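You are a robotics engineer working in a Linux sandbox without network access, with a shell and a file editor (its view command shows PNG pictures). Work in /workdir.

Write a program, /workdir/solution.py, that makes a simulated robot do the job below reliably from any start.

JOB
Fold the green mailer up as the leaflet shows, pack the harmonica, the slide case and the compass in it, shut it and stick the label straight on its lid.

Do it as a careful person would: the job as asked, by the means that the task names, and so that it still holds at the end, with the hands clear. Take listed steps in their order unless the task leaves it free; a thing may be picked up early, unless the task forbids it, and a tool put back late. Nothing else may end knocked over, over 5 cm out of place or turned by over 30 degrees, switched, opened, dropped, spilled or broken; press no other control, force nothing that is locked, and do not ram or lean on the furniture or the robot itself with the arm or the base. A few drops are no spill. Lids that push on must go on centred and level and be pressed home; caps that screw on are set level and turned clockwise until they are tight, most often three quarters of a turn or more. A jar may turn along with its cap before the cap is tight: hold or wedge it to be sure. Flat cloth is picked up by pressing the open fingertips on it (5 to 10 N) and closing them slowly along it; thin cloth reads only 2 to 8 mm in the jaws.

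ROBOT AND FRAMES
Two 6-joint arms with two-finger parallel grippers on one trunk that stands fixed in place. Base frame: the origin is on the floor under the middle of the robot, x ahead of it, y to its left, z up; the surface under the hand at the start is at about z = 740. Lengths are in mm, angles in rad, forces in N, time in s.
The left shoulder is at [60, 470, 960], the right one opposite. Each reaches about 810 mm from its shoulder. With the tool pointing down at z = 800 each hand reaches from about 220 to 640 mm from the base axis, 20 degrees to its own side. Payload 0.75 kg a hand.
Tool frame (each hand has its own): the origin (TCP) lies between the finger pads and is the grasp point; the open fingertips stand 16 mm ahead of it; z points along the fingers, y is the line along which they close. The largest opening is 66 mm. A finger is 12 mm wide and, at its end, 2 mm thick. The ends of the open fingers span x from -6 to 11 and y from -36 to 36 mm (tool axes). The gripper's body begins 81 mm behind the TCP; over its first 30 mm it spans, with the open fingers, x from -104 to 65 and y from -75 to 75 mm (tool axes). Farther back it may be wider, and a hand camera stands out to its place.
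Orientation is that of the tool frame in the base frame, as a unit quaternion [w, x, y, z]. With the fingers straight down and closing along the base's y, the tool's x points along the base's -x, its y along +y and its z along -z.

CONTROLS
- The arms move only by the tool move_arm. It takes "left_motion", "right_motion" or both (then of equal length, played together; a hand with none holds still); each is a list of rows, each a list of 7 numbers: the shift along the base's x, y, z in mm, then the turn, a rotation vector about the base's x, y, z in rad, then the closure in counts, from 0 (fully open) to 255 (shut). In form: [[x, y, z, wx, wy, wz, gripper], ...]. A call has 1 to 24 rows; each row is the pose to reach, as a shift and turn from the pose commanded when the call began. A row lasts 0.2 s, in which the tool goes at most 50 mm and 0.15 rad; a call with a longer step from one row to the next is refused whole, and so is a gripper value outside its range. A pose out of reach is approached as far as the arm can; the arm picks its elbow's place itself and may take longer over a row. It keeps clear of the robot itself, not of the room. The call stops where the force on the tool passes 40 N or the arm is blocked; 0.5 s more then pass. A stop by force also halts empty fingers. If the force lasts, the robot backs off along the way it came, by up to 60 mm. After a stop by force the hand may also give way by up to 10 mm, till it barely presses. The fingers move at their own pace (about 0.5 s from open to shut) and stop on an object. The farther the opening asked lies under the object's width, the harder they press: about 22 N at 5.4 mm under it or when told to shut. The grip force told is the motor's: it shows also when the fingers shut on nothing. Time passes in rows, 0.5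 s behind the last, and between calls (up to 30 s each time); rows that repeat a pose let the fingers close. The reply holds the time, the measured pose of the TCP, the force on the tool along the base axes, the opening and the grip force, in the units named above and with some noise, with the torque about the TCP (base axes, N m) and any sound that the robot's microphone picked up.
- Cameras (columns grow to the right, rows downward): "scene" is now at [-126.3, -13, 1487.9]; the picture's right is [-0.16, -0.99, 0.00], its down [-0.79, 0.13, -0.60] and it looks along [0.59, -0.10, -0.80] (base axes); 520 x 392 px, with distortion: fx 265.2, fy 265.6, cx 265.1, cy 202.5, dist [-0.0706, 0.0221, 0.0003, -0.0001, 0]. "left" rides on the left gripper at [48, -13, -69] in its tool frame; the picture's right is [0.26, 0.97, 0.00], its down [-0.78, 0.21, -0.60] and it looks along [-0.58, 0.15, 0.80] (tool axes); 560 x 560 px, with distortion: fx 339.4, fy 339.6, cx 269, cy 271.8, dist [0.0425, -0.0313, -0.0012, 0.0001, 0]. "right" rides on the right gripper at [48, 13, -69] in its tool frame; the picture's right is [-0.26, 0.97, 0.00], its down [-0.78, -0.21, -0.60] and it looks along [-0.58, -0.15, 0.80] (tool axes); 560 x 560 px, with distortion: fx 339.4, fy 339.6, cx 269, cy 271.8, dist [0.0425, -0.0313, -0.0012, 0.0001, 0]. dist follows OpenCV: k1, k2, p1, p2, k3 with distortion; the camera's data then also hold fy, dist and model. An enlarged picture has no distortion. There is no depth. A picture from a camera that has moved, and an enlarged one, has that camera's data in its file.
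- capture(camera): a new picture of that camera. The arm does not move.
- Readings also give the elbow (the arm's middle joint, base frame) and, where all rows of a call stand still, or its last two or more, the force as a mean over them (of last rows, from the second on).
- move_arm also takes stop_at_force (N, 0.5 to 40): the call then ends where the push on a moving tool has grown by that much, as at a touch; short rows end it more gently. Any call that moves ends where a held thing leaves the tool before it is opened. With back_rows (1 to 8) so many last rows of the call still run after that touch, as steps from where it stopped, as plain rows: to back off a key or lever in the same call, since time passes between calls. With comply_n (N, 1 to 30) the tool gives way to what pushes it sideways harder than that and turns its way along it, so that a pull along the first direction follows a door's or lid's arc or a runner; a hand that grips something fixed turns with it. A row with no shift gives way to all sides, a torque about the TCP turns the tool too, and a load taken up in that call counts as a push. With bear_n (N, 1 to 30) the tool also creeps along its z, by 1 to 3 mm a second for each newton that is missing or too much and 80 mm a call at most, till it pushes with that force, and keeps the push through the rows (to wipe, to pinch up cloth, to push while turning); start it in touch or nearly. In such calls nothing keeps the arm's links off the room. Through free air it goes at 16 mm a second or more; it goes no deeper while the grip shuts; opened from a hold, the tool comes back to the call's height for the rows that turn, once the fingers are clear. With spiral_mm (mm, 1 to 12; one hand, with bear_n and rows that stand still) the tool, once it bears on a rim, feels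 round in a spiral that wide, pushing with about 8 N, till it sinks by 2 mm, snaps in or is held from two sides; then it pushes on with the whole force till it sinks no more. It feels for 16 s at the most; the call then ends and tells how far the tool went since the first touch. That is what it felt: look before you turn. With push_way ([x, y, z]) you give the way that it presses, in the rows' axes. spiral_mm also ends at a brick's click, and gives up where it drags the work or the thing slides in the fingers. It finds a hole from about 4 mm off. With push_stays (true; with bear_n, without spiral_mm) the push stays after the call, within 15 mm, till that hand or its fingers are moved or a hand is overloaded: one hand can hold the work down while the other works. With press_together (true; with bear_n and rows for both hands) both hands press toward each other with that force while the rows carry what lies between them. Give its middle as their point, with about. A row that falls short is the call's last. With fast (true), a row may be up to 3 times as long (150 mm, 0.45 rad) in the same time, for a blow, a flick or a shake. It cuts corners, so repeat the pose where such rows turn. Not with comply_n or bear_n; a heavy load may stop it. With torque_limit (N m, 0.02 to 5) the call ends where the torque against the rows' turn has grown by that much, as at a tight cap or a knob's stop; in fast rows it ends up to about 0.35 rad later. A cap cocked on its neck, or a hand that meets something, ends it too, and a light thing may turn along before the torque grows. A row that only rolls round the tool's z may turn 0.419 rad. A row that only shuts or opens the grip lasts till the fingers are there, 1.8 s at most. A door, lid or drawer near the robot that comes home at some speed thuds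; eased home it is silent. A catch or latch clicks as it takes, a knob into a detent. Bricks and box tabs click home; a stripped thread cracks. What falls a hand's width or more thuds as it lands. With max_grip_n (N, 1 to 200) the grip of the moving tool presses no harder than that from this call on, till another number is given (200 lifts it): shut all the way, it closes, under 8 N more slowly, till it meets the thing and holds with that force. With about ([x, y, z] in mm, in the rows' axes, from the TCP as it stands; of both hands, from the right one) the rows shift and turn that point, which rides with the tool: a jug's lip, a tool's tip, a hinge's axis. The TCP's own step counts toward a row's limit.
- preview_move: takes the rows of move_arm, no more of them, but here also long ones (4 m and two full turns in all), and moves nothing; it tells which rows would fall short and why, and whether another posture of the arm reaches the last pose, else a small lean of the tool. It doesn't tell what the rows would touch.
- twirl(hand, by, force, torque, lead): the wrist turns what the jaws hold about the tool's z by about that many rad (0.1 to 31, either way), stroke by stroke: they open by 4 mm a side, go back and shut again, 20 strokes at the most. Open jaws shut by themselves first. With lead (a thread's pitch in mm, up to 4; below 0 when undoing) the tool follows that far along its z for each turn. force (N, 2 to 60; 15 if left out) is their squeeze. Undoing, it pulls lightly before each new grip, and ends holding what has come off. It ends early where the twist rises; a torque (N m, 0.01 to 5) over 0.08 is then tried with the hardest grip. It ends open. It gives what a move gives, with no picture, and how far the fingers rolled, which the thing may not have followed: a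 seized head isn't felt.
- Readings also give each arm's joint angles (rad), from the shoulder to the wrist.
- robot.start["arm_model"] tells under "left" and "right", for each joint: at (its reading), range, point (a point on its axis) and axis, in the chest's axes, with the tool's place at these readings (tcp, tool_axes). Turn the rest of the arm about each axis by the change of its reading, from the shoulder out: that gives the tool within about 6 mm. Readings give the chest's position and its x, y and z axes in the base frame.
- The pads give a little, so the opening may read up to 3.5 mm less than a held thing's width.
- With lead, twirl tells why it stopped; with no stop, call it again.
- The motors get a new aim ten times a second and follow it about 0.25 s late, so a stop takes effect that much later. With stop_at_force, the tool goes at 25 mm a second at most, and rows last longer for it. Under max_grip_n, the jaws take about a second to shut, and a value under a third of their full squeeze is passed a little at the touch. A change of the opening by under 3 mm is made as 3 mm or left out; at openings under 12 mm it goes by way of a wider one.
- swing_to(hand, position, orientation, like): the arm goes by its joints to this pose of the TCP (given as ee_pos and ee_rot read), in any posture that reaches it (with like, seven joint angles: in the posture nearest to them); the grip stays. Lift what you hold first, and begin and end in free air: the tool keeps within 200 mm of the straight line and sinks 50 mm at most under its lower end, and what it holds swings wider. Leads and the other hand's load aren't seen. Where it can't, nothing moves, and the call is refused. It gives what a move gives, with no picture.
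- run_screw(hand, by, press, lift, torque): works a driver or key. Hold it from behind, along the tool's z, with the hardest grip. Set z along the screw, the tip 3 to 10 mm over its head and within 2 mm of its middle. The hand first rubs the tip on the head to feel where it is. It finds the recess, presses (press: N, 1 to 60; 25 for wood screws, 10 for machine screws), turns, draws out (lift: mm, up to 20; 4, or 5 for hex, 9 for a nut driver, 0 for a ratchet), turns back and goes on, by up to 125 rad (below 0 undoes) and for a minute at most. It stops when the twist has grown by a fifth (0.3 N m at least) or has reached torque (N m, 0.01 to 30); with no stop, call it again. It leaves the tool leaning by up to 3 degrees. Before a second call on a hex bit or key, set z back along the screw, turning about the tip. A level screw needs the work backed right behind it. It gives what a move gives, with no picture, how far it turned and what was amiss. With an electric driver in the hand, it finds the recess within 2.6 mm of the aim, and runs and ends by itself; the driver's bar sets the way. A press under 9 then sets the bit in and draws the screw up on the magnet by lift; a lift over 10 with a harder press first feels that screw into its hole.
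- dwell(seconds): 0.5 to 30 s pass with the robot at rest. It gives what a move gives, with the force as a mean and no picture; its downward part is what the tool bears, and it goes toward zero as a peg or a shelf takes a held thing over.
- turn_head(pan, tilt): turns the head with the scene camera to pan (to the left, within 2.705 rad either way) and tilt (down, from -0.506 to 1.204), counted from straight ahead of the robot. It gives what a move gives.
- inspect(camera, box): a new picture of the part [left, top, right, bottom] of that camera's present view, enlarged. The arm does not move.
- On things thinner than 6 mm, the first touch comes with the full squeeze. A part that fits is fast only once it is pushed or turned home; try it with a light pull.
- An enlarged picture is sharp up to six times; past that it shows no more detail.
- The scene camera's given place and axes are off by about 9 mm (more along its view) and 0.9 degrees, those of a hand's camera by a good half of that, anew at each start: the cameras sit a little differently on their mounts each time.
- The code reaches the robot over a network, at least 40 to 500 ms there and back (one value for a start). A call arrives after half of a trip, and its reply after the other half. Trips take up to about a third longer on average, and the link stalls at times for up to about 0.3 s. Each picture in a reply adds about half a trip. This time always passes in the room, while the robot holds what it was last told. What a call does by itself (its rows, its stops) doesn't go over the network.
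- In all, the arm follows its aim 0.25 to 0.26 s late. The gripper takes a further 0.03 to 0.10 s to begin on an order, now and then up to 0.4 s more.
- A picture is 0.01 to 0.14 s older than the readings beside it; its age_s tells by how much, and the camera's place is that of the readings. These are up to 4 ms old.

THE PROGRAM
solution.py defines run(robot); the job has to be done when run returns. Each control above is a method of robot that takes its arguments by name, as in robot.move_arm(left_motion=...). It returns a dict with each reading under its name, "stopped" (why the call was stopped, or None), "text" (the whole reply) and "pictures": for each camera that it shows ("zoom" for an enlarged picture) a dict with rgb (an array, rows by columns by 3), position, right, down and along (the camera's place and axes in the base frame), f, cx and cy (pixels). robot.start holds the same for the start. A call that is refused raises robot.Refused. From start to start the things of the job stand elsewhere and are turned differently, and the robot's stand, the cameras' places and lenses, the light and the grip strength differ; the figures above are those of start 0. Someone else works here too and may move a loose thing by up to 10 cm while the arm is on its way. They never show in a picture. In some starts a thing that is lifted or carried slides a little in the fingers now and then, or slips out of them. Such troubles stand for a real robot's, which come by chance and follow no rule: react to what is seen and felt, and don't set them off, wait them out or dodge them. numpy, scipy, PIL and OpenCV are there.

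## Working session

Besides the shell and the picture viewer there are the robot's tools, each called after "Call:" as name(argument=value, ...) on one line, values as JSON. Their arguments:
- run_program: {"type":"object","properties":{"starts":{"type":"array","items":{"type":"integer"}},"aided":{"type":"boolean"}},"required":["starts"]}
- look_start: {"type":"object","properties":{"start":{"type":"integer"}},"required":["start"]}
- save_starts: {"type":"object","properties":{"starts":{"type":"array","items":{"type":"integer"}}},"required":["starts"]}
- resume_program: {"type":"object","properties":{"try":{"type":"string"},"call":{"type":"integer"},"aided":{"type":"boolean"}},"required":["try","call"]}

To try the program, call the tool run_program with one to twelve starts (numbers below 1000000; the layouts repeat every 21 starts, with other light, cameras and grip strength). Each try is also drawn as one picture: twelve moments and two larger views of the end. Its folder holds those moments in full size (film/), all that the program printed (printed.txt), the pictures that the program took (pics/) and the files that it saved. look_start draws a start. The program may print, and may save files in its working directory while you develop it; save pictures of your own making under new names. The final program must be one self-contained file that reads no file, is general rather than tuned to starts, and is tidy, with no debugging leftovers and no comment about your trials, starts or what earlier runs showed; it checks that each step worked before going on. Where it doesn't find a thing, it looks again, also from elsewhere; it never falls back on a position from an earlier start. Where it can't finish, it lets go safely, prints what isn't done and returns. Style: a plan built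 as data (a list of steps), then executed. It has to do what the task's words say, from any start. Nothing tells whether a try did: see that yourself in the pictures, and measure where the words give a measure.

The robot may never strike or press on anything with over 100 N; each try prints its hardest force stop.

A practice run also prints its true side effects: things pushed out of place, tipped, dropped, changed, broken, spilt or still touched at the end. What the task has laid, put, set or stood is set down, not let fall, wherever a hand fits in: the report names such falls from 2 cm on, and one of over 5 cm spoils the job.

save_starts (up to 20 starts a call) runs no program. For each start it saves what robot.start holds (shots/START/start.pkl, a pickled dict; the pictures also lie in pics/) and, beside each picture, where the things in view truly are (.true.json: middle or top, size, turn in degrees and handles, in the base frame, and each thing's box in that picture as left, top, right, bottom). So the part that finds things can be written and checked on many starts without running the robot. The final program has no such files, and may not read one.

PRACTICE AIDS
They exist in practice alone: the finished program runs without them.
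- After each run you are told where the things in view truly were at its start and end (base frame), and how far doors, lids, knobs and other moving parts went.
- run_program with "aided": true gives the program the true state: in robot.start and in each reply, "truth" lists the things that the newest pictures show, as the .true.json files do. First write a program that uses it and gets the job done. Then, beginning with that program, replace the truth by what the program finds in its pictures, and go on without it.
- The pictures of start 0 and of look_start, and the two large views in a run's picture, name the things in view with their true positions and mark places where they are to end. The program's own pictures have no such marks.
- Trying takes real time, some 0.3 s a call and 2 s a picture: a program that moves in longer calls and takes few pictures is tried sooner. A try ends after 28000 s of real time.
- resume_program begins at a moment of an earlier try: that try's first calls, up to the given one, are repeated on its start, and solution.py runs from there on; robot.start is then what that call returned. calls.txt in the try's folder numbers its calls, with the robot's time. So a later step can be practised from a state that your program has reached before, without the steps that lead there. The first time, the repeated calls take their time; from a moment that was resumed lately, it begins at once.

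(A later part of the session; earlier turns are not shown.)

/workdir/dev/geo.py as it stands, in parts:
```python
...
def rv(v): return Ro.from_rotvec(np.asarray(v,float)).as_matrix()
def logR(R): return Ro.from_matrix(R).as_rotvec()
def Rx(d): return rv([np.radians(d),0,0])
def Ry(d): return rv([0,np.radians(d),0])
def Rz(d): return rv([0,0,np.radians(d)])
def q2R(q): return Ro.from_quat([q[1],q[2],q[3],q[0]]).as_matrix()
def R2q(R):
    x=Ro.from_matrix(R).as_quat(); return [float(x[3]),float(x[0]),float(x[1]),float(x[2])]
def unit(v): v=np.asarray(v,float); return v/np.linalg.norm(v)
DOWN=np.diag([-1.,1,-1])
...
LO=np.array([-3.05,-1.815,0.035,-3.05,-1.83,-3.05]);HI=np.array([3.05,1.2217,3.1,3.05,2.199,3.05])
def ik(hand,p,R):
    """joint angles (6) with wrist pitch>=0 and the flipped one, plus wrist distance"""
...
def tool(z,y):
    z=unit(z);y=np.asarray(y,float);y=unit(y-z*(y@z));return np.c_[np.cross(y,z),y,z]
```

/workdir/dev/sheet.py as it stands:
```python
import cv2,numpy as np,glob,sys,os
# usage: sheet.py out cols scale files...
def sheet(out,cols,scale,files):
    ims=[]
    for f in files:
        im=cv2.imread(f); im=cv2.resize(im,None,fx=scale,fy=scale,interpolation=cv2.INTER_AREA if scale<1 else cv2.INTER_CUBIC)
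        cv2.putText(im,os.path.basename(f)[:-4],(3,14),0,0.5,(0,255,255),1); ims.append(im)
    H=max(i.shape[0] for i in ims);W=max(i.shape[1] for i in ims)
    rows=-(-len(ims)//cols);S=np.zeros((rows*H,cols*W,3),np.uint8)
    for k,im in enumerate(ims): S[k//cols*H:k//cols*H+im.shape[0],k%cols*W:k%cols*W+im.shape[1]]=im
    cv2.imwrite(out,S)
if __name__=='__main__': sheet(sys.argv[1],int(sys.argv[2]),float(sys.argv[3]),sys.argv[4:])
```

View /workdir/pics/a.png

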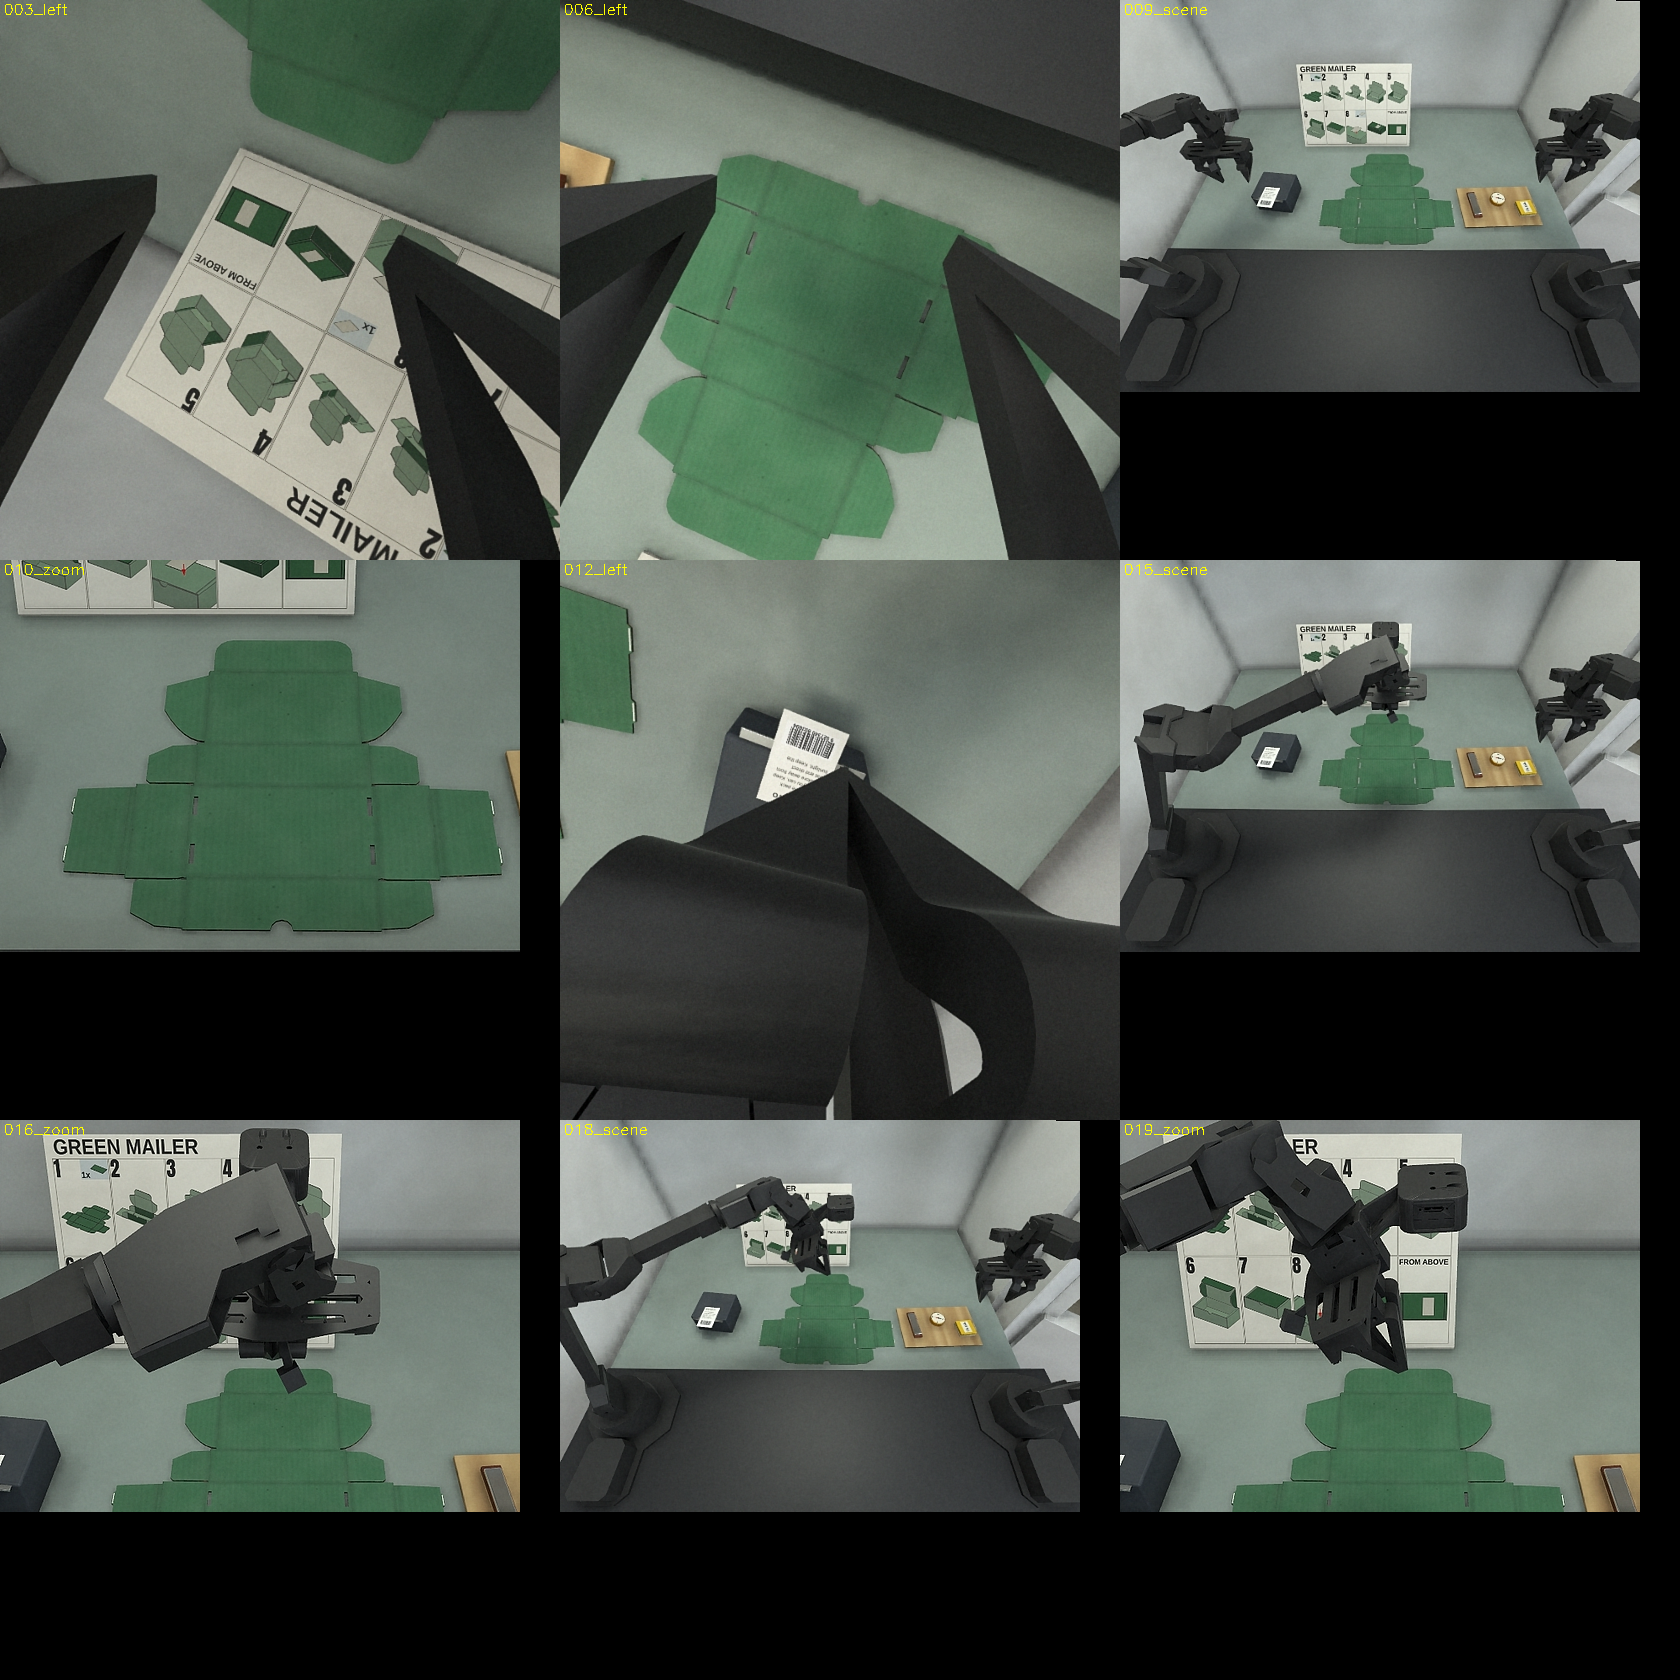

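```bash
cd /workdir; cat >> dev/geo.py <<'EOF'
def camR(p): 
    R=np.c_[p['right'],p['down'],p['along']]; u,s,vt=np.linalg.svd(R); return u@vt
def project(p,X):
    X=np.asarray(X,float); c=(X-np.asarray(p['position']))@camR(p)
    x,y=c[...,0]/c[...,2],c[...,1]/c[...,2]
    if 'dist' in p and p['dist'] is not None:
        k1,k2,p1,p2,k3=p['dist']; r=x*x+y*y; f=1+k1*r+k2*r*r+k3*r**3
        x,y=x*f+2*p1*x*y+p2*(r+2*x*x),y*f+p1*(r+2*y*y)+2*p2*x*y
    return np.stack([p['f']*x+p['cx'],p.get('fy',p['f'])*y+p['cy']],-1)
def load(f):
    import json,cv2
    p=json.load(open(f[:-4]+'.json')); p['rgb']=cv2.imread(f)[...,::-1].copy(); return p
EOF
cat > solution.py <<'EOF'
import sys; sys.path.insert(0,'/workdir/dev')
from geo import *
import pickle
def run(robot):
    log=[]
    r=robot.swing_to(hand='right',position=[300,-420,1000],orientation=[0,0,1,0])
    r=robot.swing_to(hand='left',position=[300,420,1000],orientation=[0,0,1,0])
    r=robot.turn_head(pan=0.0,tilt=0.95)
    sc=robot.capture(camera='scene')['pictures']['scene']
    def zoom(cam,p,X,half):
        u=project(p,X); r=robot.inspect(camera=cam,box=[int(u[0]-half),int(u[1]-half*(0.75 if cam=='scene' else 1)),int(u[0]+half),int(u[1]+half*(0.75 if cam=='scene' else 1))]); log.append({k:v for k,v in r.items() if k!='pictures'})
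    for X in ([320,110,740],[320,-120,740],[520,0,740]): zoom('scene',sc,X,44)
    C=sc['position']; P=np.array([330,60,1120.]); v=unit(P-C)
    for k,g in ((0,0),(0,255),(1,255)):
        z=unit(np.cross(v,[1,0,0.8])); z=z if z[1]<0 else -z
        R=tool(z,np.cross(z,v) if k==0 else v)
        if k==0 and R[2,0]>0: R=R@Rz(180)
        r=robot.swing_to(hand='left',position=P.tolist(),orientation=R2q(R))
        robot.move_arm(left_motion=[[0,0,0,0,0,0,g]]*2)
        zoom('scene',sc,P-40*z,44)
        zoom('scene',sc,P-70*z,90)
    robot.move_arm(left_motion=[[0,0,0,0,0,0,0]]*2)
    R=Rz(-10)@Ry(-15)@Rx(-15)@DOWN
    r=robot.swing_to(hand='left',position=[540,60,1010],orientation=R2q(R))
    p=robot.capture(camera='left')['pictures']['left']
    pickle.dump(log,open('log.pkl','wb'))
    for b in ([100,200,260,360],[200,200,360,360],[150,300,330,480]):
        robot.inspect(camera='left',box=b)
EOF
```

```text
(no output)
```

Call:
run_program(starts=[11])

```text
start 11: the program crashed; ended at 23 s after 21 calls; force stops 0; side effects: none; picture: runs/005_start11/film.png
truly, at the start (base frame, mm): green mailer middle [356.0, -4.0, 741.0], turned -90.0 degrees; harmonica middle [379.0, -297.0, 757.0], turned 5.0 degrees; green mailer inside top [360.0, -4.0, 743.0], turned -90.0 degrees; slide case middle [365.0, -468.0, 756.0], turned 6.0 degrees; compass middle [402.0, -382.0, 756.0], turned -18.0 degrees; label middle [367.0, 372.0, 815.0], turned -97.0 degrees; green mailer front wall middle [271.0, -4.0, 741.0], turned to 0.0 degrees (shut 90.0, open 0.0); green mailer left front ear middle [272.0, 116.0, 741.0], turned to -0.0 degrees (shut 90.0, open 0.0); green mailer left outer wall middle [357.0, 123.0, 741.0], turned to -0.0 degrees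 (shut 90.0, open 0.0); green mailer right front ear middle [271.0, -123.0, 741.0], turned to -0.0 degrees (shut 90.0, open 0.0); green mailer back wall middle [442.0, -5.0, 741.0], turned to -0.0 degrees (shut 90.0, open 0.0); green mailer right outer wall middle [355.0, -132.0, 741.0], turned to -0.0 degrees (shut 90.0, open 0.0); green mailer left wall top middle [357.0, 156.0, 741.0], turned to 0.0 degrees (shut 90.0, open 0.0); green mailer left back ear middle [441.0, 115.0, 741.0], turned to 0.0 degrees (shut 90.0, open 0.0); green mailer right wall top middle [355.0, -164.0, 741.0], turned to 0.0 degrees (shut 90.0, open 0.0); green mailer left inner wall middle [357.0, 187.0, 741.0], turned to 0.0 degrees (shut 90.0, open 0.0)
truly, at the end (base frame, mm): green mailer middle [356.0, -4.0, 741.0], turned -90.0 degrees; harmonica middle [379.0, -297.0, 757.0], turned 5.0 degrees; green mailer inside top [360.0, -4.0, 743.0], turned -90.0 degrees; slide case middle [365.0, -468.0, 756.0], turned 6.0 degrees; compass middle [402.0, -382.0, 756.0], turned -18.0 degrees; label middle [367.0, 372.0, 815.0], turned -97.0 degrees; keepsake board middle [382.0, -382.0, 744.0], turned 2.0 degrees; green mailer right inner wall middle [355.0, -196.0, 741.0], turned to 0.0 degrees (shut 90.0, open 0.0); green mailer right wall top middle [355.0, -164.0, 741.0], turned to 0.0 degrees (shut 90.0, open 0.0); green mailer left outer wall middle [357.0, 123.0, 741.0], turned to -0.0 degrees (shut 90.0, open 0.0); green mailer left front ear middle [272.0, 116.0, 741.0], turned to -0.0 degrees (shut 90.0, open 0.0); green mailer front wall middle [271.0, -4.0, 741.0], turned to 0.0 degrees (shut 90.0, open 0.0); green mailer left wall top middle [357.0, 156.0, 741.0], turned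 to 0.0 degrees (shut 90.0, open 0.0); green mailer right outer wall middle [355.0, -132.0, 741.0], turned to -0.0 degrees (shut 90.0, open 0.0); green mailer right front ear middle [271.0, -123.0, 741.0], turned to -0.0 degrees (shut 90.0, open 0.0); green mailer left back ear middle [441.0, 115.0, 741.0], turned to 0.0 degrees (shut 90.0, open 0.0)
truly, parts that move: green mailer front wall turns from 90 (shut) to 0 (open) degrees: 0 at the start, 0 to 0 on the way, 0 at the end; green mailer left front ear turns from 90 (shut) to 0 (open) degrees: -0 at the start, -0 to -0 on the way, -0 at the end; green mailer left outer wall turns from 90 (shut) to 0 (open) degrees: -0 at the start, -0 to -0 on the way, -0 at the end; green mailer right front ear turns from 90 (shut) to 0 (open) degrees: -0 at the start, -0 to -0 on the way, -0 at the end; green mailer back wall turns from 90 (shut) to 0 (open) degrees: -0 at the start, -0 to -0 on the way, -0 at the end; green mailer right outer wall turns from 90 (shut) to 0 (open) degrees: -0 at the start, -0 to -0 on the way, -0 at the end; green mailer left wall top turns from 90 (shut) to 0 (open) degrees: 0 at the start, 0 to 0 on the way, 0 at the end; green mailer left back ear turns from 90 (shut) to 0 (open) degrees: 0 at the start, 0 to 0 on the way, 0 at the end
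Traceback (most recent call last):
  File "solution.py", line 24, in run
    r=robot.swing_to(hand='left',position=[540,60,1010],orientation=R2q(R))
Refused: it found no way there; nothing moved
```

```bash
cd /workdir; python3 dev/sheet.py pics/a.png 3 1 $(ls runs/005_start11/pics/*zoom.png); ls runs/005_start11/pics/*zoom.png; cat runs/005_start11/pics/005_zoom.json
```

```text
runs/005_start11/pics/006_zoom.png
runs/005_start11/pics/007_zoom.png
runs/005_start11/pics/008_zoom.png
runs/005_start11/pics/012_zoom.png
runs/005_start11/pics/013_zoom.png
runs/005_start11/pics/016_zoom.png
runs/005_start11/pics/018_zoom.png
runs/005_start11/pics/021_zoom.png
runs/005_start11/pics/022_zoom.pngcat: runs/005_start11/pics/005_zoom.json: No such file or directory
```

View /workdir/pics/a.png

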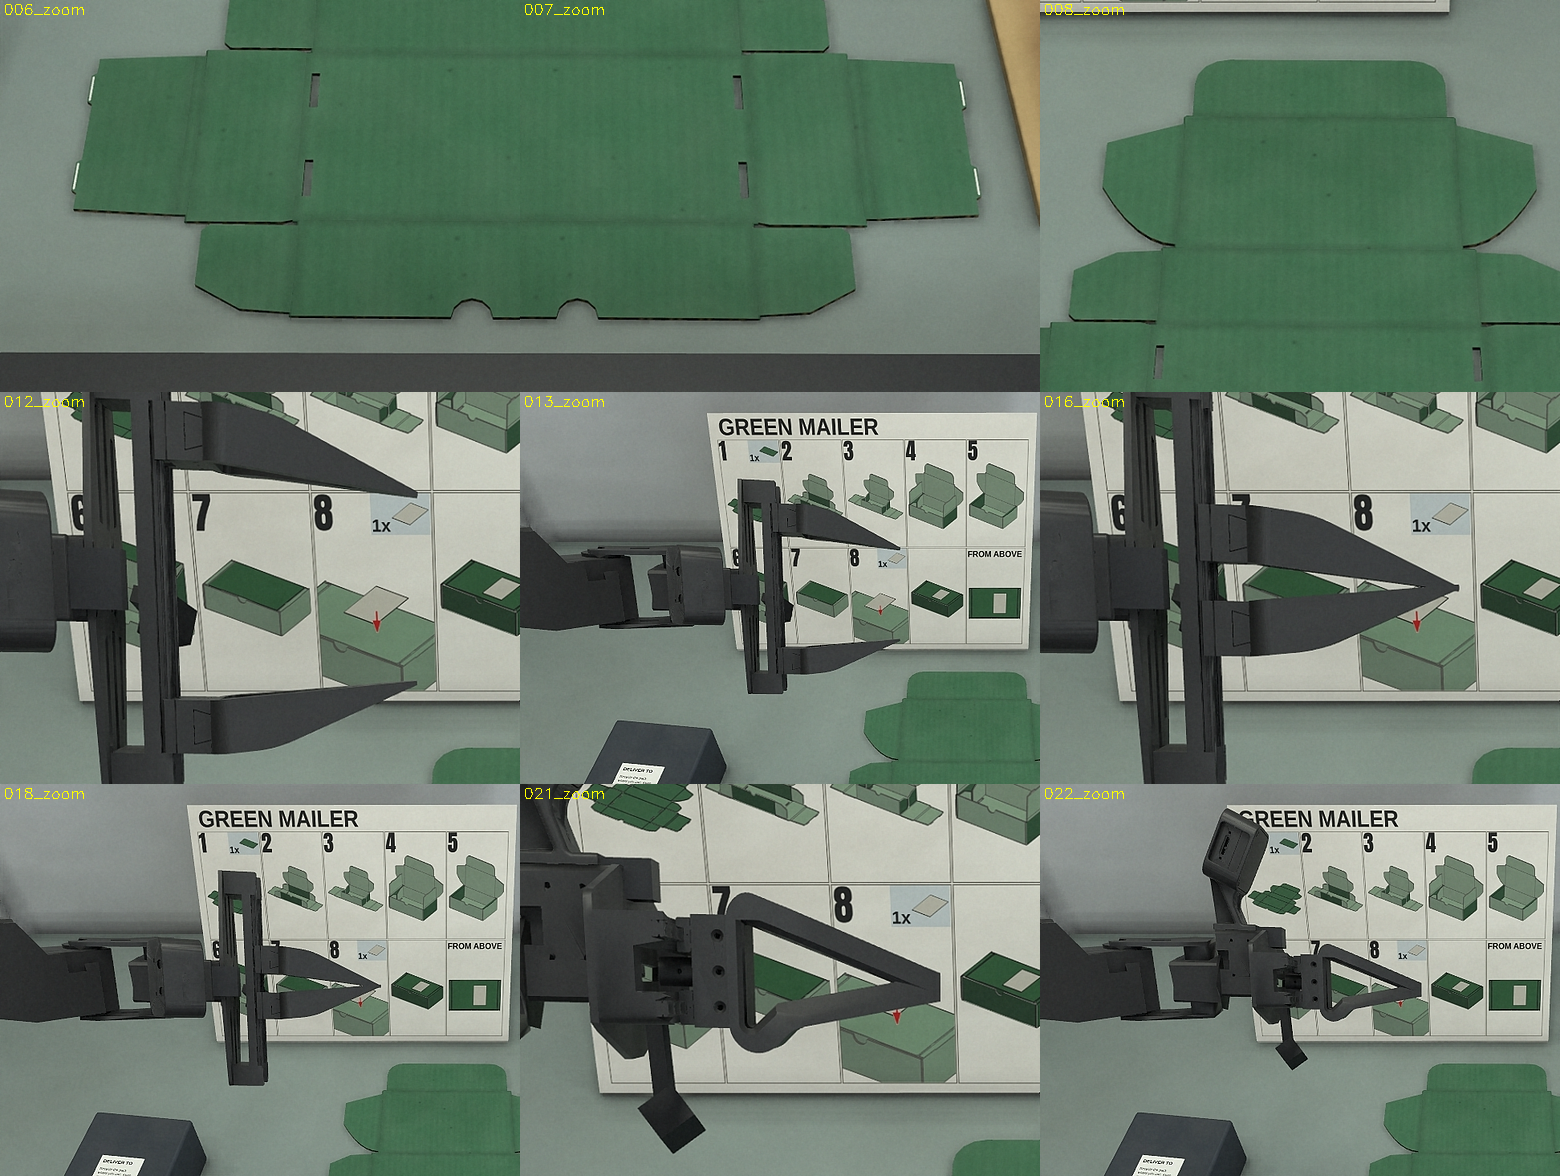

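```bash
cd /workdir/dev; cat > rect.py <<'EOF'
from geo import *
import cv2
ps=[load(f'../runs/005_start11/pics/00{i}_zoom.png') for i in (6,7,8)]
S=3.0
def Bw(xy,pose,z=742.8):
    x0,y0,a=pose; c,s=np.cos(a),np.sin(a)
    return np.stack([x0+c*xy[...,0]-s*xy[...,1],y0+s*xy[...,0]+c*xy[...,1],np.full(xy.shape[:-1],z)],-1)
gx,gy=np.meshgrid(np.arange(-240,240,1/S),np.arange(300,-130,-1/S))
X=Bw(np.stack([gx,gy],-1),(356,-4.4,np.radians(-90.3)))
out=np.zeros(gx.shape+(3,),np.uint8)
for p in ps[::-1]:
    u=project(p,X).astype(np.float32); im=cv2.remap(p['rgb'],u[...,0],u[...,1],cv2.INTER_CUBIC)
    m=(u[...,0]>1)&(u[...,0]<518)&(u[...,1]>1)&(u[...,1]<390); out[m]=im[m]
cv2.imwrite('../pics/rect_raw.png',out[...,::-1])
out=np.clip((out.astype(float)-30)*2.0,0,255).astype(np.uint8)
for x in range(-240,240,20):
    cv2.putText(out,str(x),(int((x+240)*S)-10,12),0,0.35,(255,0,0),1)
    for y in range(-120,300,20): cv2.circle(out,(int((x+240)*S),int((300-y)*S)),1,(255,0,0),-1)
for y in range(-120,300,20): cv2.putText(out,str(y),(2,int((300-y)*S)+4),0,0.35,(255,0,0),1)
cv2.imwrite('../pics/a.png',out[...,::-1])
EOF
python3 rect.py
```

```text
(no output)
```

View /workdir/pics/a.png

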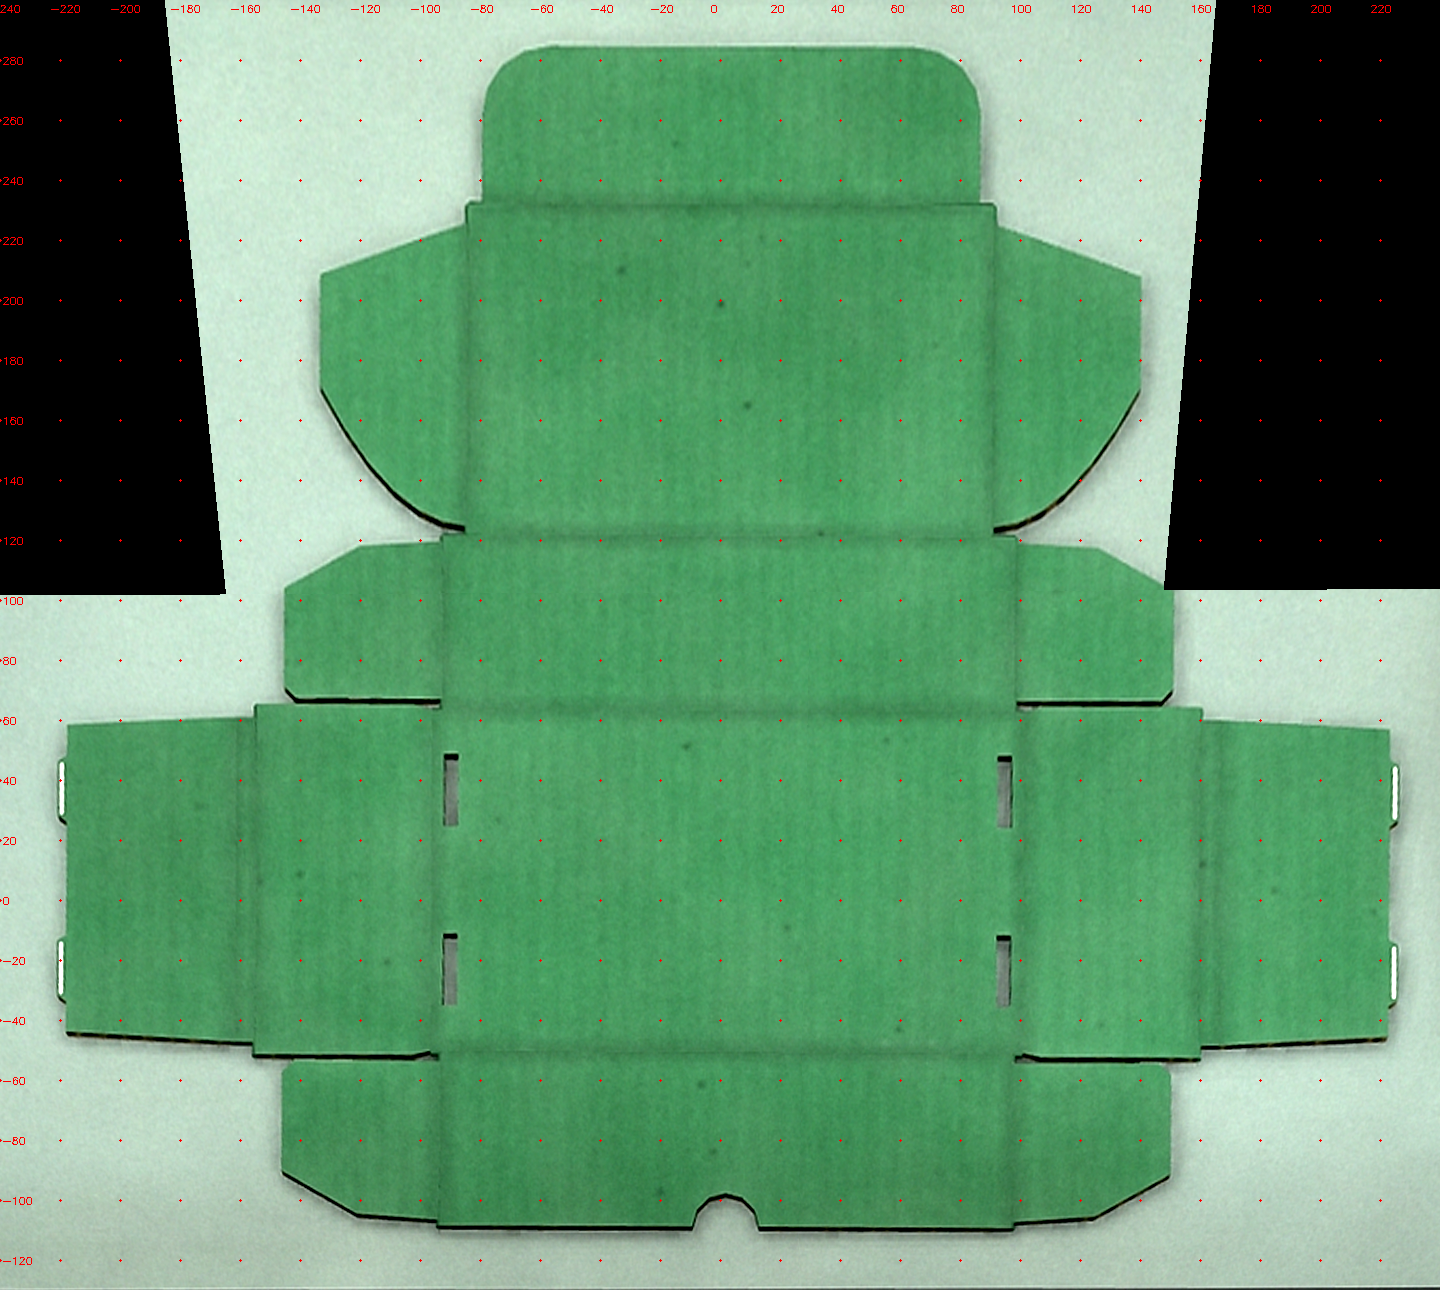

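```bash
cd /workdir
cat > dev/rig.py <<'EOF'
from geo import *
import pickle,os
from scipy.spatial.transform import Slerp
HANDS=('left','right')
class Rig:
    def __init__(s,robot):
        s.robot=robot; s.log=[]; s.r=robot.start
        s.cmd={h:s.pose(h) for h in HANDS}
        s.grip={h:int(round(255*(1-min(66,s.r[h+'_width'])/66))) for h in HANDS}
        s.T={}; s.note(s.r,'start')
    def note(s,r,tag):
        s.r=r
        for t in r.get('truth',[]) or []: s.T[t['name'].replace('green mailer ','')]=t
        e={k:v for k,v in r.items() if k not in('pictures',)}
        e['tag']=tag; e['cmd']={h:(s.cmd[h][0].copy(),s.cmd[h][1].copy()) for h in HANDS}
        e['pictures']=r.get('pictures',{}); s.log.append(e); return r
    def save(s): pickle.dump(s.log,open('log.pkl','wb'))
    def pose(s,h): return np.array(s.r[h+'_ee_pos']),q2R(s.r[h+'_ee_rot'])
    def swing(s,h,p,R):
        q=ik(h,p,R)[0]; kw={}
        if q is not None: kw['like']=[float(x) for x in np.insert(q[0],2,0)]
        r=s.robot.swing_to(hand=h,position=[float(x) for x in p],orientation=R2q(R),**kw)
        s.cmd[h]=(np.array(p,float),R.copy()); return s.note(r,'swing')
    def rows(s,paths,grips=None,**kw):
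        """paths: hand -> list of absolute (p,R[,grip]) of equal length"""
        n=len(next(iter(paths.values())))
        for k in range(0,n,24):
            a={}
            for h,P in paths.items():
                p0,R0=s.cmd[h]
                a[h+'_motion']=[[*map(float,w[0]-p0),*map(float,logR(w[1]@R0.T)),int(w[2] if len(w)>2 else s.grip[h])] for w in P[k:k+24]]
            r=s.robot.move_arm(**a,**kw)
            for h,P in paths.items():
                w=P[k:k+24][-1]; s.cmd[h]=(np.array(w[0],float),w[1].copy())
                if len(w)>2: s.grip[h]=w[2]
            s.note(r,'move')
            if r['stopped']: print('STOP',r['stopped']); break
        return r
    def go(s,goals,v=40,w=0.13,hold=0,**kw):
        n=1
        for h,g in goals.items():
            p0,R0=s.cmd[h]
            n=max(n,int(np.ceil(np.linalg.norm(g[0]-p0)/v)),int(np.ceil(np.linalg.norm(logR(g[1]@R0.T))/w)))
        P={}
        for h,g in goals.items():
            p0,R0=s.cmd[h]; d=logR(g[1]@R0.T)
            P[h]=[(p0+(g[0]-p0)*t,rv(d*t)@R0,*g[2:]) for t in list(np.arange(1,n+1)/n)+[1]*hold]
        return s.rows(P,**kw)
    def cap(s,c): return s.note(s.robot.capture(camera=c),'cap '+c)['pictures'][c]
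    def zoom(s,c,box): return s.note(s.robot.inspect(camera=c,box=[int(b) for b in box]),'zoom '+c)['pictures']['zoom']
EOF
cat > solution.py <<'EOF'
import sys; sys.path.insert(0,'/workdir/dev')
from rig import *
def run(robot):
    g=Rig(robot)
    try:
        c=np.array(g.T['green mailer']['centre'])
        g.swing('right',[300,-420,1000],DOWN); g.swing('left',[300,420,1000],DOWN)
        g.note(robot.turn_head(pan=0.0,tilt=0.95),'head')
        sc=g.cap('scene'); u=project(sc,c+[60,0,0]); g.zoom('scene',[u[0]-85,u[1]-64,u[0]+85,u[1]+64])
        rng=np.random.default_rng(1)
        for h,sg in (('left',1),('right',-1)):
            k=0; prev=None
            while k<26:
                az=rng.uniform(-10,110); R=Rz(-sg*rng.uniform(10,110))@Ry(-rng.uniform(-5,50))
                R=R@Rz(sg*rng.uniform(-80,80))@DOWN
                look=R@np.array([-0.58,0.15*sg,0.8]); look=R@unit([-0.72,0.15*sg,0.68])*0+R@unit([-0.4,0.1*sg,0.9])
                if look[2]>-0.6: continue
                aim=c+[rng.uniform(-60,150),sg*rng.uniform(-30,120),0]
                p=aim-look*rng.uniform(150,300)-R@[48,0,-69]
                q,d=ik(h,p,R)
                if q is None or d>590 or p[2]<800 or p[0]<240 or p[0]>520 or (q[0]<LO+.1).any() or (q[0]>HI-.1).any() or q[0][4]<0.3: continue
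                if min((p+R@[x,y,z])[2] for x in(-110,70) for y in(-80,80) for z in(-81,-130))<830 or min((p+R@[x,y,z])[0] for x in(-110,70) for y in(-80,80) for z in(-81,-130))<170: continue
                try: g.swing(h,p,R)
                except robot.Refused as e: print(e); continue
                g.cap(h); k+=1
                if k%4==0:
                    for dd in ([0,0,8],[0,0,-8]):
                        g.go({h:(p+dd,R)}); g.go({h:(p,R)}); g.cap(h)
            g.swing(h,[300,420*sg,1000],DOWN)
    finally: g.save()
EOF
```

```text
(no output)
```

Call:
run_program(starts=[11], aided=true)

```text
start 11: the program ran to its end; ended at 210 s after 183 calls; force stops 0; side effects: none; picture: runs/006_start11/film.png
truly, at the start (base frame, mm): green mailer middle [356.0, -4.0, 741.0], turned -90.0 degrees; harmonica middle [379.0, -297.0, 757.0], turned 5.0 degrees; green mailer inside top [360.0, -4.0, 743.0], turned -90.0 degrees; slide case middle [365.0, -468.0, 756.0], turned 6.0 degrees; compass middle [402.0, -382.0, 756.0], turned -18.0 degrees; label middle [367.0, 372.0, 815.0], turned -97.0 degrees; green mailer front wall middle [271.0, -4.0, 741.0], turned to 0.0 degrees (shut 90.0, open 0.0); green mailer left front ear middle [272.0, 116.0, 741.0], turned to -0.0 degrees (shut 90.0, open 0.0); green mailer left outer wall middle [357.0, 123.0, 741.0], turned to -0.0 degrees (shut 90.0, open 0.0); green mailer right front ear middle [271.0, -123.0, 741.0], turned to -0.0 degrees (shut 90.0, open 0.0); green mailer back wall middle [442.0, -5.0, 741.0], turned to -0.0 degrees (shut 90.0, open 0.0); green mailer right outer wall middle [355.0, -132.0, 741.0], turned to -0.0 degrees (shut 90.0, open 0.0); green mailer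 left wall top middle [357.0, 156.0, 741.0], turned to 0.0 degrees (shut 90.0, open 0.0); green mailer left back ear middle [441.0, 115.0, 741.0], turned to 0.0 degrees (shut 90.0, open 0.0); green mailer right wall top middle [355.0, -164.0, 741.0], turned to 0.0 degrees (shut 90.0, open 0.0); green mailer left inner wall middle [357.0, 187.0, 741.0], turned to 0.0 degrees (shut 90.0, open 0.0)
truly, at the end (base frame, mm): green mailer middle [356.0, -4.0, 741.0], turned -90.0 degrees; harmonica middle [379.0, -297.0, 757.0], turned 5.0 degrees; green mailer inside top [360.0, -4.0, 743.0], turned -90.0 degrees; slide case middle [365.0, -468.0, 756.0], turned 6.0 degrees; compass middle [402.0, -382.0, 756.0], turned -18.0 degrees; label middle [367.0, 372.0, 815.0], turned -97.0 degrees; label feeder middle [412.0, 366.0, 777.0], turned -97.0 degrees; keepsake board middle [382.0, -382.0, 744.0], turned 2.0 degrees; green mailer right inner wall middle [355.0, -196.0, 741.0], turned to 0.0 degrees (shut 90.0, open 0.0); green mailer left inner wall middle [357.0, 187.0, 741.0], turned to 0.0 degrees (shut 90.0, open 0.0); green mailer right wall top middle [355.0, -164.0, 741.0], turned to 0.0 degrees (shut 90.0, open 0.0); green mailer left wall top middle [357.0, 156.0, 741.0], turned to 0.0 degrees (shut 90.0, open 0.0); green mailer right outer wall middle [355.0, -132.0, 741.0], turned to -0.0 degrees (shut 90.0, open 0.0); green mailer right front ear middle [271.0, -123.0, 741.0], turned to -0.0 degrees (shut 90.0, open 0.0); green mailer left outer wall middle [357.0, 123.0, 741.0], turned to -0.0 degrees (shut 90.0, open 0.0); green mailer left front ear middle [272.0, 116.0, 741.0], turned to -0.0 degrees (shut 90.0, open 0.0)
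truly, parts that move: green mailer front wall turns from 90 (shut) to 0 (open) degrees: 0 at the start, 0 to 0 on the way, 0 at the end; green mailer left front ear turns from 90 (shut) to 0 (open) degrees: -0 at the start, -0 to -0 on the way, -0 at the end; green mailer left outer wall turns from 90 (shut) to 0 (open) degrees: -0 at the start, -0 to -0 on the way, -0 at the end; green mailer right front ear turns from 90 (shut) to 0 (open) degrees: -0 at the start, -0 to -0 on the way, -0 at the end; green mailer back wall turns from 90 (shut) to 0 (open) degrees: -0 at the start, -0 to -0 on the way, -0 at the end; green mailer right outer wall turns from 90 (shut) to 0 (open) degrees: -0 at the start, -0 to -0 on the way, -0 at the end; green mailer left wall top turns from 90 (shut) to 0 (open) degrees: 0 at the start, 0 to 0 on the way, 0 at the end; green mailer left back ear turns from 90 (shut) to 0 (open) degrees: 0 at the start, 0 to 0 on the way, 0 at the end
```

```bash
cd /workdir; ls runs/006_start11; python3 dev/sheet.py pics/a.png 10 0.3 $(ls runs/006_start11/pics/*_left.png | head -40)
```

```text
calls.txt
film
film.png
log.pkl
pics
printed.txt
solution.py
```

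```bash
cd /workdir/dev; cat > blank.py <<'EOF'
from geo import *
import cv2
from scipy.ndimage import map_coordinates
from scipy.optimize import least_squares
HALF=[(0,-104.5),(6,-106),(10,-110.5),(11,-115.3),(96,-115.3),(96,-113.8),(122.5,-111.8),(148,-97.8),(148,-63.5),(145,-60.5),(130,-60.5),None,(150,-58),(158,-58),(158,-54),(220.5,-51),(220.5,51),(158,54),(158,58),(150,58),None,(145,60.5),(148,63.5),(148,97.8),(122.5,111.8),(104,113.2),None,(105,123.5),(115,133.5),(126,147.5),(137,164),(137,201.5),(89,218),(88.5,225.5),(83,226),(83,254),(81,263.5),(76,271),(68.5,276),(59,278),(0,278)]
def samples(step=4.,half=HALF):
    P=[];N=[]
    for sg in (1,-1):
        for a,b in zip(half[:-1],half[1:]):
            if a is None or b is None: continue
            a=np.array(a,float);b=np.array(b,float);L=np.linalg.norm(b-a)
            if L<6: continue
            t=(b-a)/L;n=np.array([t[1],-t[0]]);k=max(1,int((L-3)/step))
            for s in (np.arange(k)+.5)/k*(L-3)+1.5:
                P.append((a+t*s)*[sg,1]);N.append(n*[sg,1])
    return np.array(P),np.array(N)
POLY=np.array([p for p in HALF if p]+[(-p[0],p[1]) for p in HALF[::-1] if p],float)
PS,NS=samples()
def greenness(rgb):
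    f=rgb.astype(np.float32); return f[...,1]-(f[...,0]+f[...,2])/2
def greenmask(rgb):
    f=cv2.GaussianBlur(rgb.astype(np.float32),(0,0),1.0)
    return (f[...,1]-(f[...,0]+f[...,2])/2)/(f.mean(-1)+8)>0.24
def moved(p,d,about):
    """camera turned by d[:3] about a point and shifted by d[3:]"""
    r=rv(d[:3]);R=r@camR(p);q=dict(p);q['position']=r@(np.asarray(p['position'])-about)+about+d[3:]
    q['right'],q['down'],q['along']=R.T;return q
def B2W(pose,xy,z=742.8):
    c,s=np.cos(pose[2]),np.sin(pose[2])
    return np.stack([pose[0]+c*xy[...,0]-s*xy[...,1],pose[1]+s*xy[...,0]+c*xy[...,1],np.full(xy.shape[:-1],z)],-1)
def edges(p,X,X2,G,V,rad):
    u=project(p,X);t=project(p,X2)-u;t/=np.linalg.norm(t,axis=1)[:,None]
    front=((X-p['position'])@camR(p))[:,2]>20
    H,W=G.shape
    return u,t,front&(u[:,0]>3)&(u[:,0]<W-4)&(u[:,1]>3)&(u[:,1]<H-4)
def fitcam(p,pose,rads=(60,40,25,12,6,3,3),prior=(0.08,15)):
    X=B2W(pose,PS);Tn=B2W(pose,PS+np.c_[-NS[:,1],NS[:,0]]*.5);Xo=B2W(pose,PS+NS*.5)
    G=cv2.GaussianBlur(greenness(p['rgb']),(0,0),0.7);V=cv2.GaussianBlur(p['rgb'].astype(np.float32).mean(-1),(0,0),1)
    m=greenmask(p['rgb']); lev=np.median(G[m]); vg=np.median(V[m])
    dark=cv2.morphologyEx(((V<0.75*vg)&~m).astype(np.uint8),cv2.MORPH_OPEN,np.ones((11,11)));dark=cv2.dilate(dark,np.ones((11,11))).astype(np.float32)
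    d=np.zeros(6);c0=np.asarray(p['position'],float);q=p
    for rad in rads:
        u,t,ok=edges(q,X,Tn,G,V,rad); n=np.c_[t[:,1],-t[:,0]]; n*=np.sign(((project(q,Xo)-u)*n).sum(1))[:,None]
        s=np.arange(-rad-2,rad+2.01,.5);pts=u[:,None]+s[None,:,None]*n[:,None]
        g=map_coordinates(G,[pts[...,1],pts[...,0]],order=1,mode='nearest');dk=map_coordinates(dark,[pts[...,1],pts[...,0]],order=0,cval=1)
        gr=(g[:,:-4]-g[:,4:])*(dk[:,2:-2]==0);k=np.argmax(gr*(1-.3*np.abs(s[2:-2])/rad),1);i=np.arange(len(k));k=np.clip(k,1,gr.shape[1]-2)
        a,b,c=gr[i,k-1],gr[i,k],gr[i,k+1];off=s[2:-2][k]+.5*np.clip(.5*(a-c)/np.minimum(a-2*b+c,-1e-6),-1,1)
        ok&=b>0.2*lev;tgt=u+off[:,None]*n
        if ok.sum()<12: return None
        sc=max(.5,rad/8)
        def f(d):
            r=((project(moved(p,d,c0),X[ok])-tgt[ok])*n[ok]).sum(1)/sc
            return np.r_[np.sign(r)*np.sqrt(np.log1p(r*r)),d[:3]/prior[0],d[3:]/prior[1]]
        sol=least_squares(f,d,x_scale=[.01]*3+[2]*3);d=sol.x;q=moved(p,d,c0)
    res=((project(q,X)-tgt)*n).sum(1)
    cov=np.linalg.inv(sol.jac.T@sol.jac)
    return dict(cam=q,d=d,ok=ok,res=res,X=X,tgt=tgt,n=n,cov=cov)
def draw(p,pose):
    im=p['rgb'][...,::-1].copy()
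    X=B2W(pose,PS);ok=((X-p['position'])@camR(p))[:,2]>20
    for u in project(p,X[ok]):
        if abs(u).max()<2000: cv2.circle(im,(int(u[0]*4),int(u[1]*4)),4,(0,0,255),-1,cv2.LINE_AA,2)
    return im
def truepose(T):
    ref={'front wall':(0,-56.5),'back wall':(0,56.5),'left outer wall':(-98.2,0),'right outer wall':(98.2,0),'left wall top':(-156.2,0),'right wall top':(156.2,0),'left inner wall':(-163,0),'right inner wall':(163,0),'left front ear':(-95,-86.5),'right front ear':(95,-86.5),'left back ear':(-95,86.5),'right back ear':(95,86.5)}
    A=np.array([v for k,v in ref.items() if k in T]);Bv=np.array([T[k]['pivot'][:2] for k in ref if k in T])
    t=T['green mailer']
    return least_squares(lambda x:(B2W(x,A)[:,:2]-Bv).ravel(),[*t['centre'][:2],np.radians(t['yaw'])]).x
EOF
cat > cal1.py <<'EOF'
from blank import *
import pickle,sys
np.set_printoptions(precision=1,suppress=True,linewidth=200)
L=pickle.load(open(sys.argv[1]+'/log.pkl','rb'))
T={}
for e in L:
    for t in e.get('truth',[]): T[t['name'].replace('green mailer ','')]=t
pose=truepose(T);print(pose[:2],np.degrees(pose[2]))
out=[];ims=[]
for e in L:
    if e['tag'] in('cap left','cap right','zoom scene'):
        h=e['tag'].split()[1];p=list(e['pictures'].values())[0];f=fitcam(p,pose)
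        if f is None: print('none');continue
        ims.append(cv2.resize(draw(f['cam'],pose),(200,200),interpolation=cv2.INTER_AREA))
        if h=='scene': print('scene',np.degrees(f['d'][:3]),f['d'][3:],f['res'][f['ok']].std());continue
        tp=np.array(e[h+'_ee_pos']);dt=rv(f['d'][:3])@(tp-p['position'])+p['position']+f['d'][3:]-tp
        print(h[0],np.degrees(np.delete(e[h+'_joint angles'],2)).round(),'rot',np.degrees(f['d'][:3]),'tcp',dt,'n',f['ok'].sum(),'%.2f'%np.median(abs(f['res'][f['ok']])),'lag',tp-e['cmd'][h][0])
        f['e']={k:v for k,v in e.items() if k!='pictures'};f['h']=h;f['p0']={k:v for k,v in p.items() if k!='rgb'};f['cam'].pop('rgb');out.append(f)
pickle.dump((pose,out),open(sys.argv[1]+'/fits.pkl','wb'))
ims+=[ims[0]*0]*(-len(ims)%10);cv2.imwrite('../pics/a.png',np.vstack([np.hstack(ims[i:i+10]) for i in range(0,len(ims),10)]))
EOF
time python3 cal1.py ../runs/006_start11
```

```text
[355.8  -4.2] -90.37055058313959
scene [0.2 0.  0.3] [-6.3 -2.6  0.4] 0.3353530441847705Traceback (most recent call last):
  File "/workdir/dev/cal1.py", line 16, in <module>
    tp=np.array(e[h+'_ee_pos']);dt=rv(f['d'][:3])@(tp-p['position'])+p['position']+f['d'][3:]-tp
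                ~^^^^^^^^^^^^^
KeyError: 'left_ee_pos'

real	0m0.683s
user	0m0.690s
sys	0m0.135s
```

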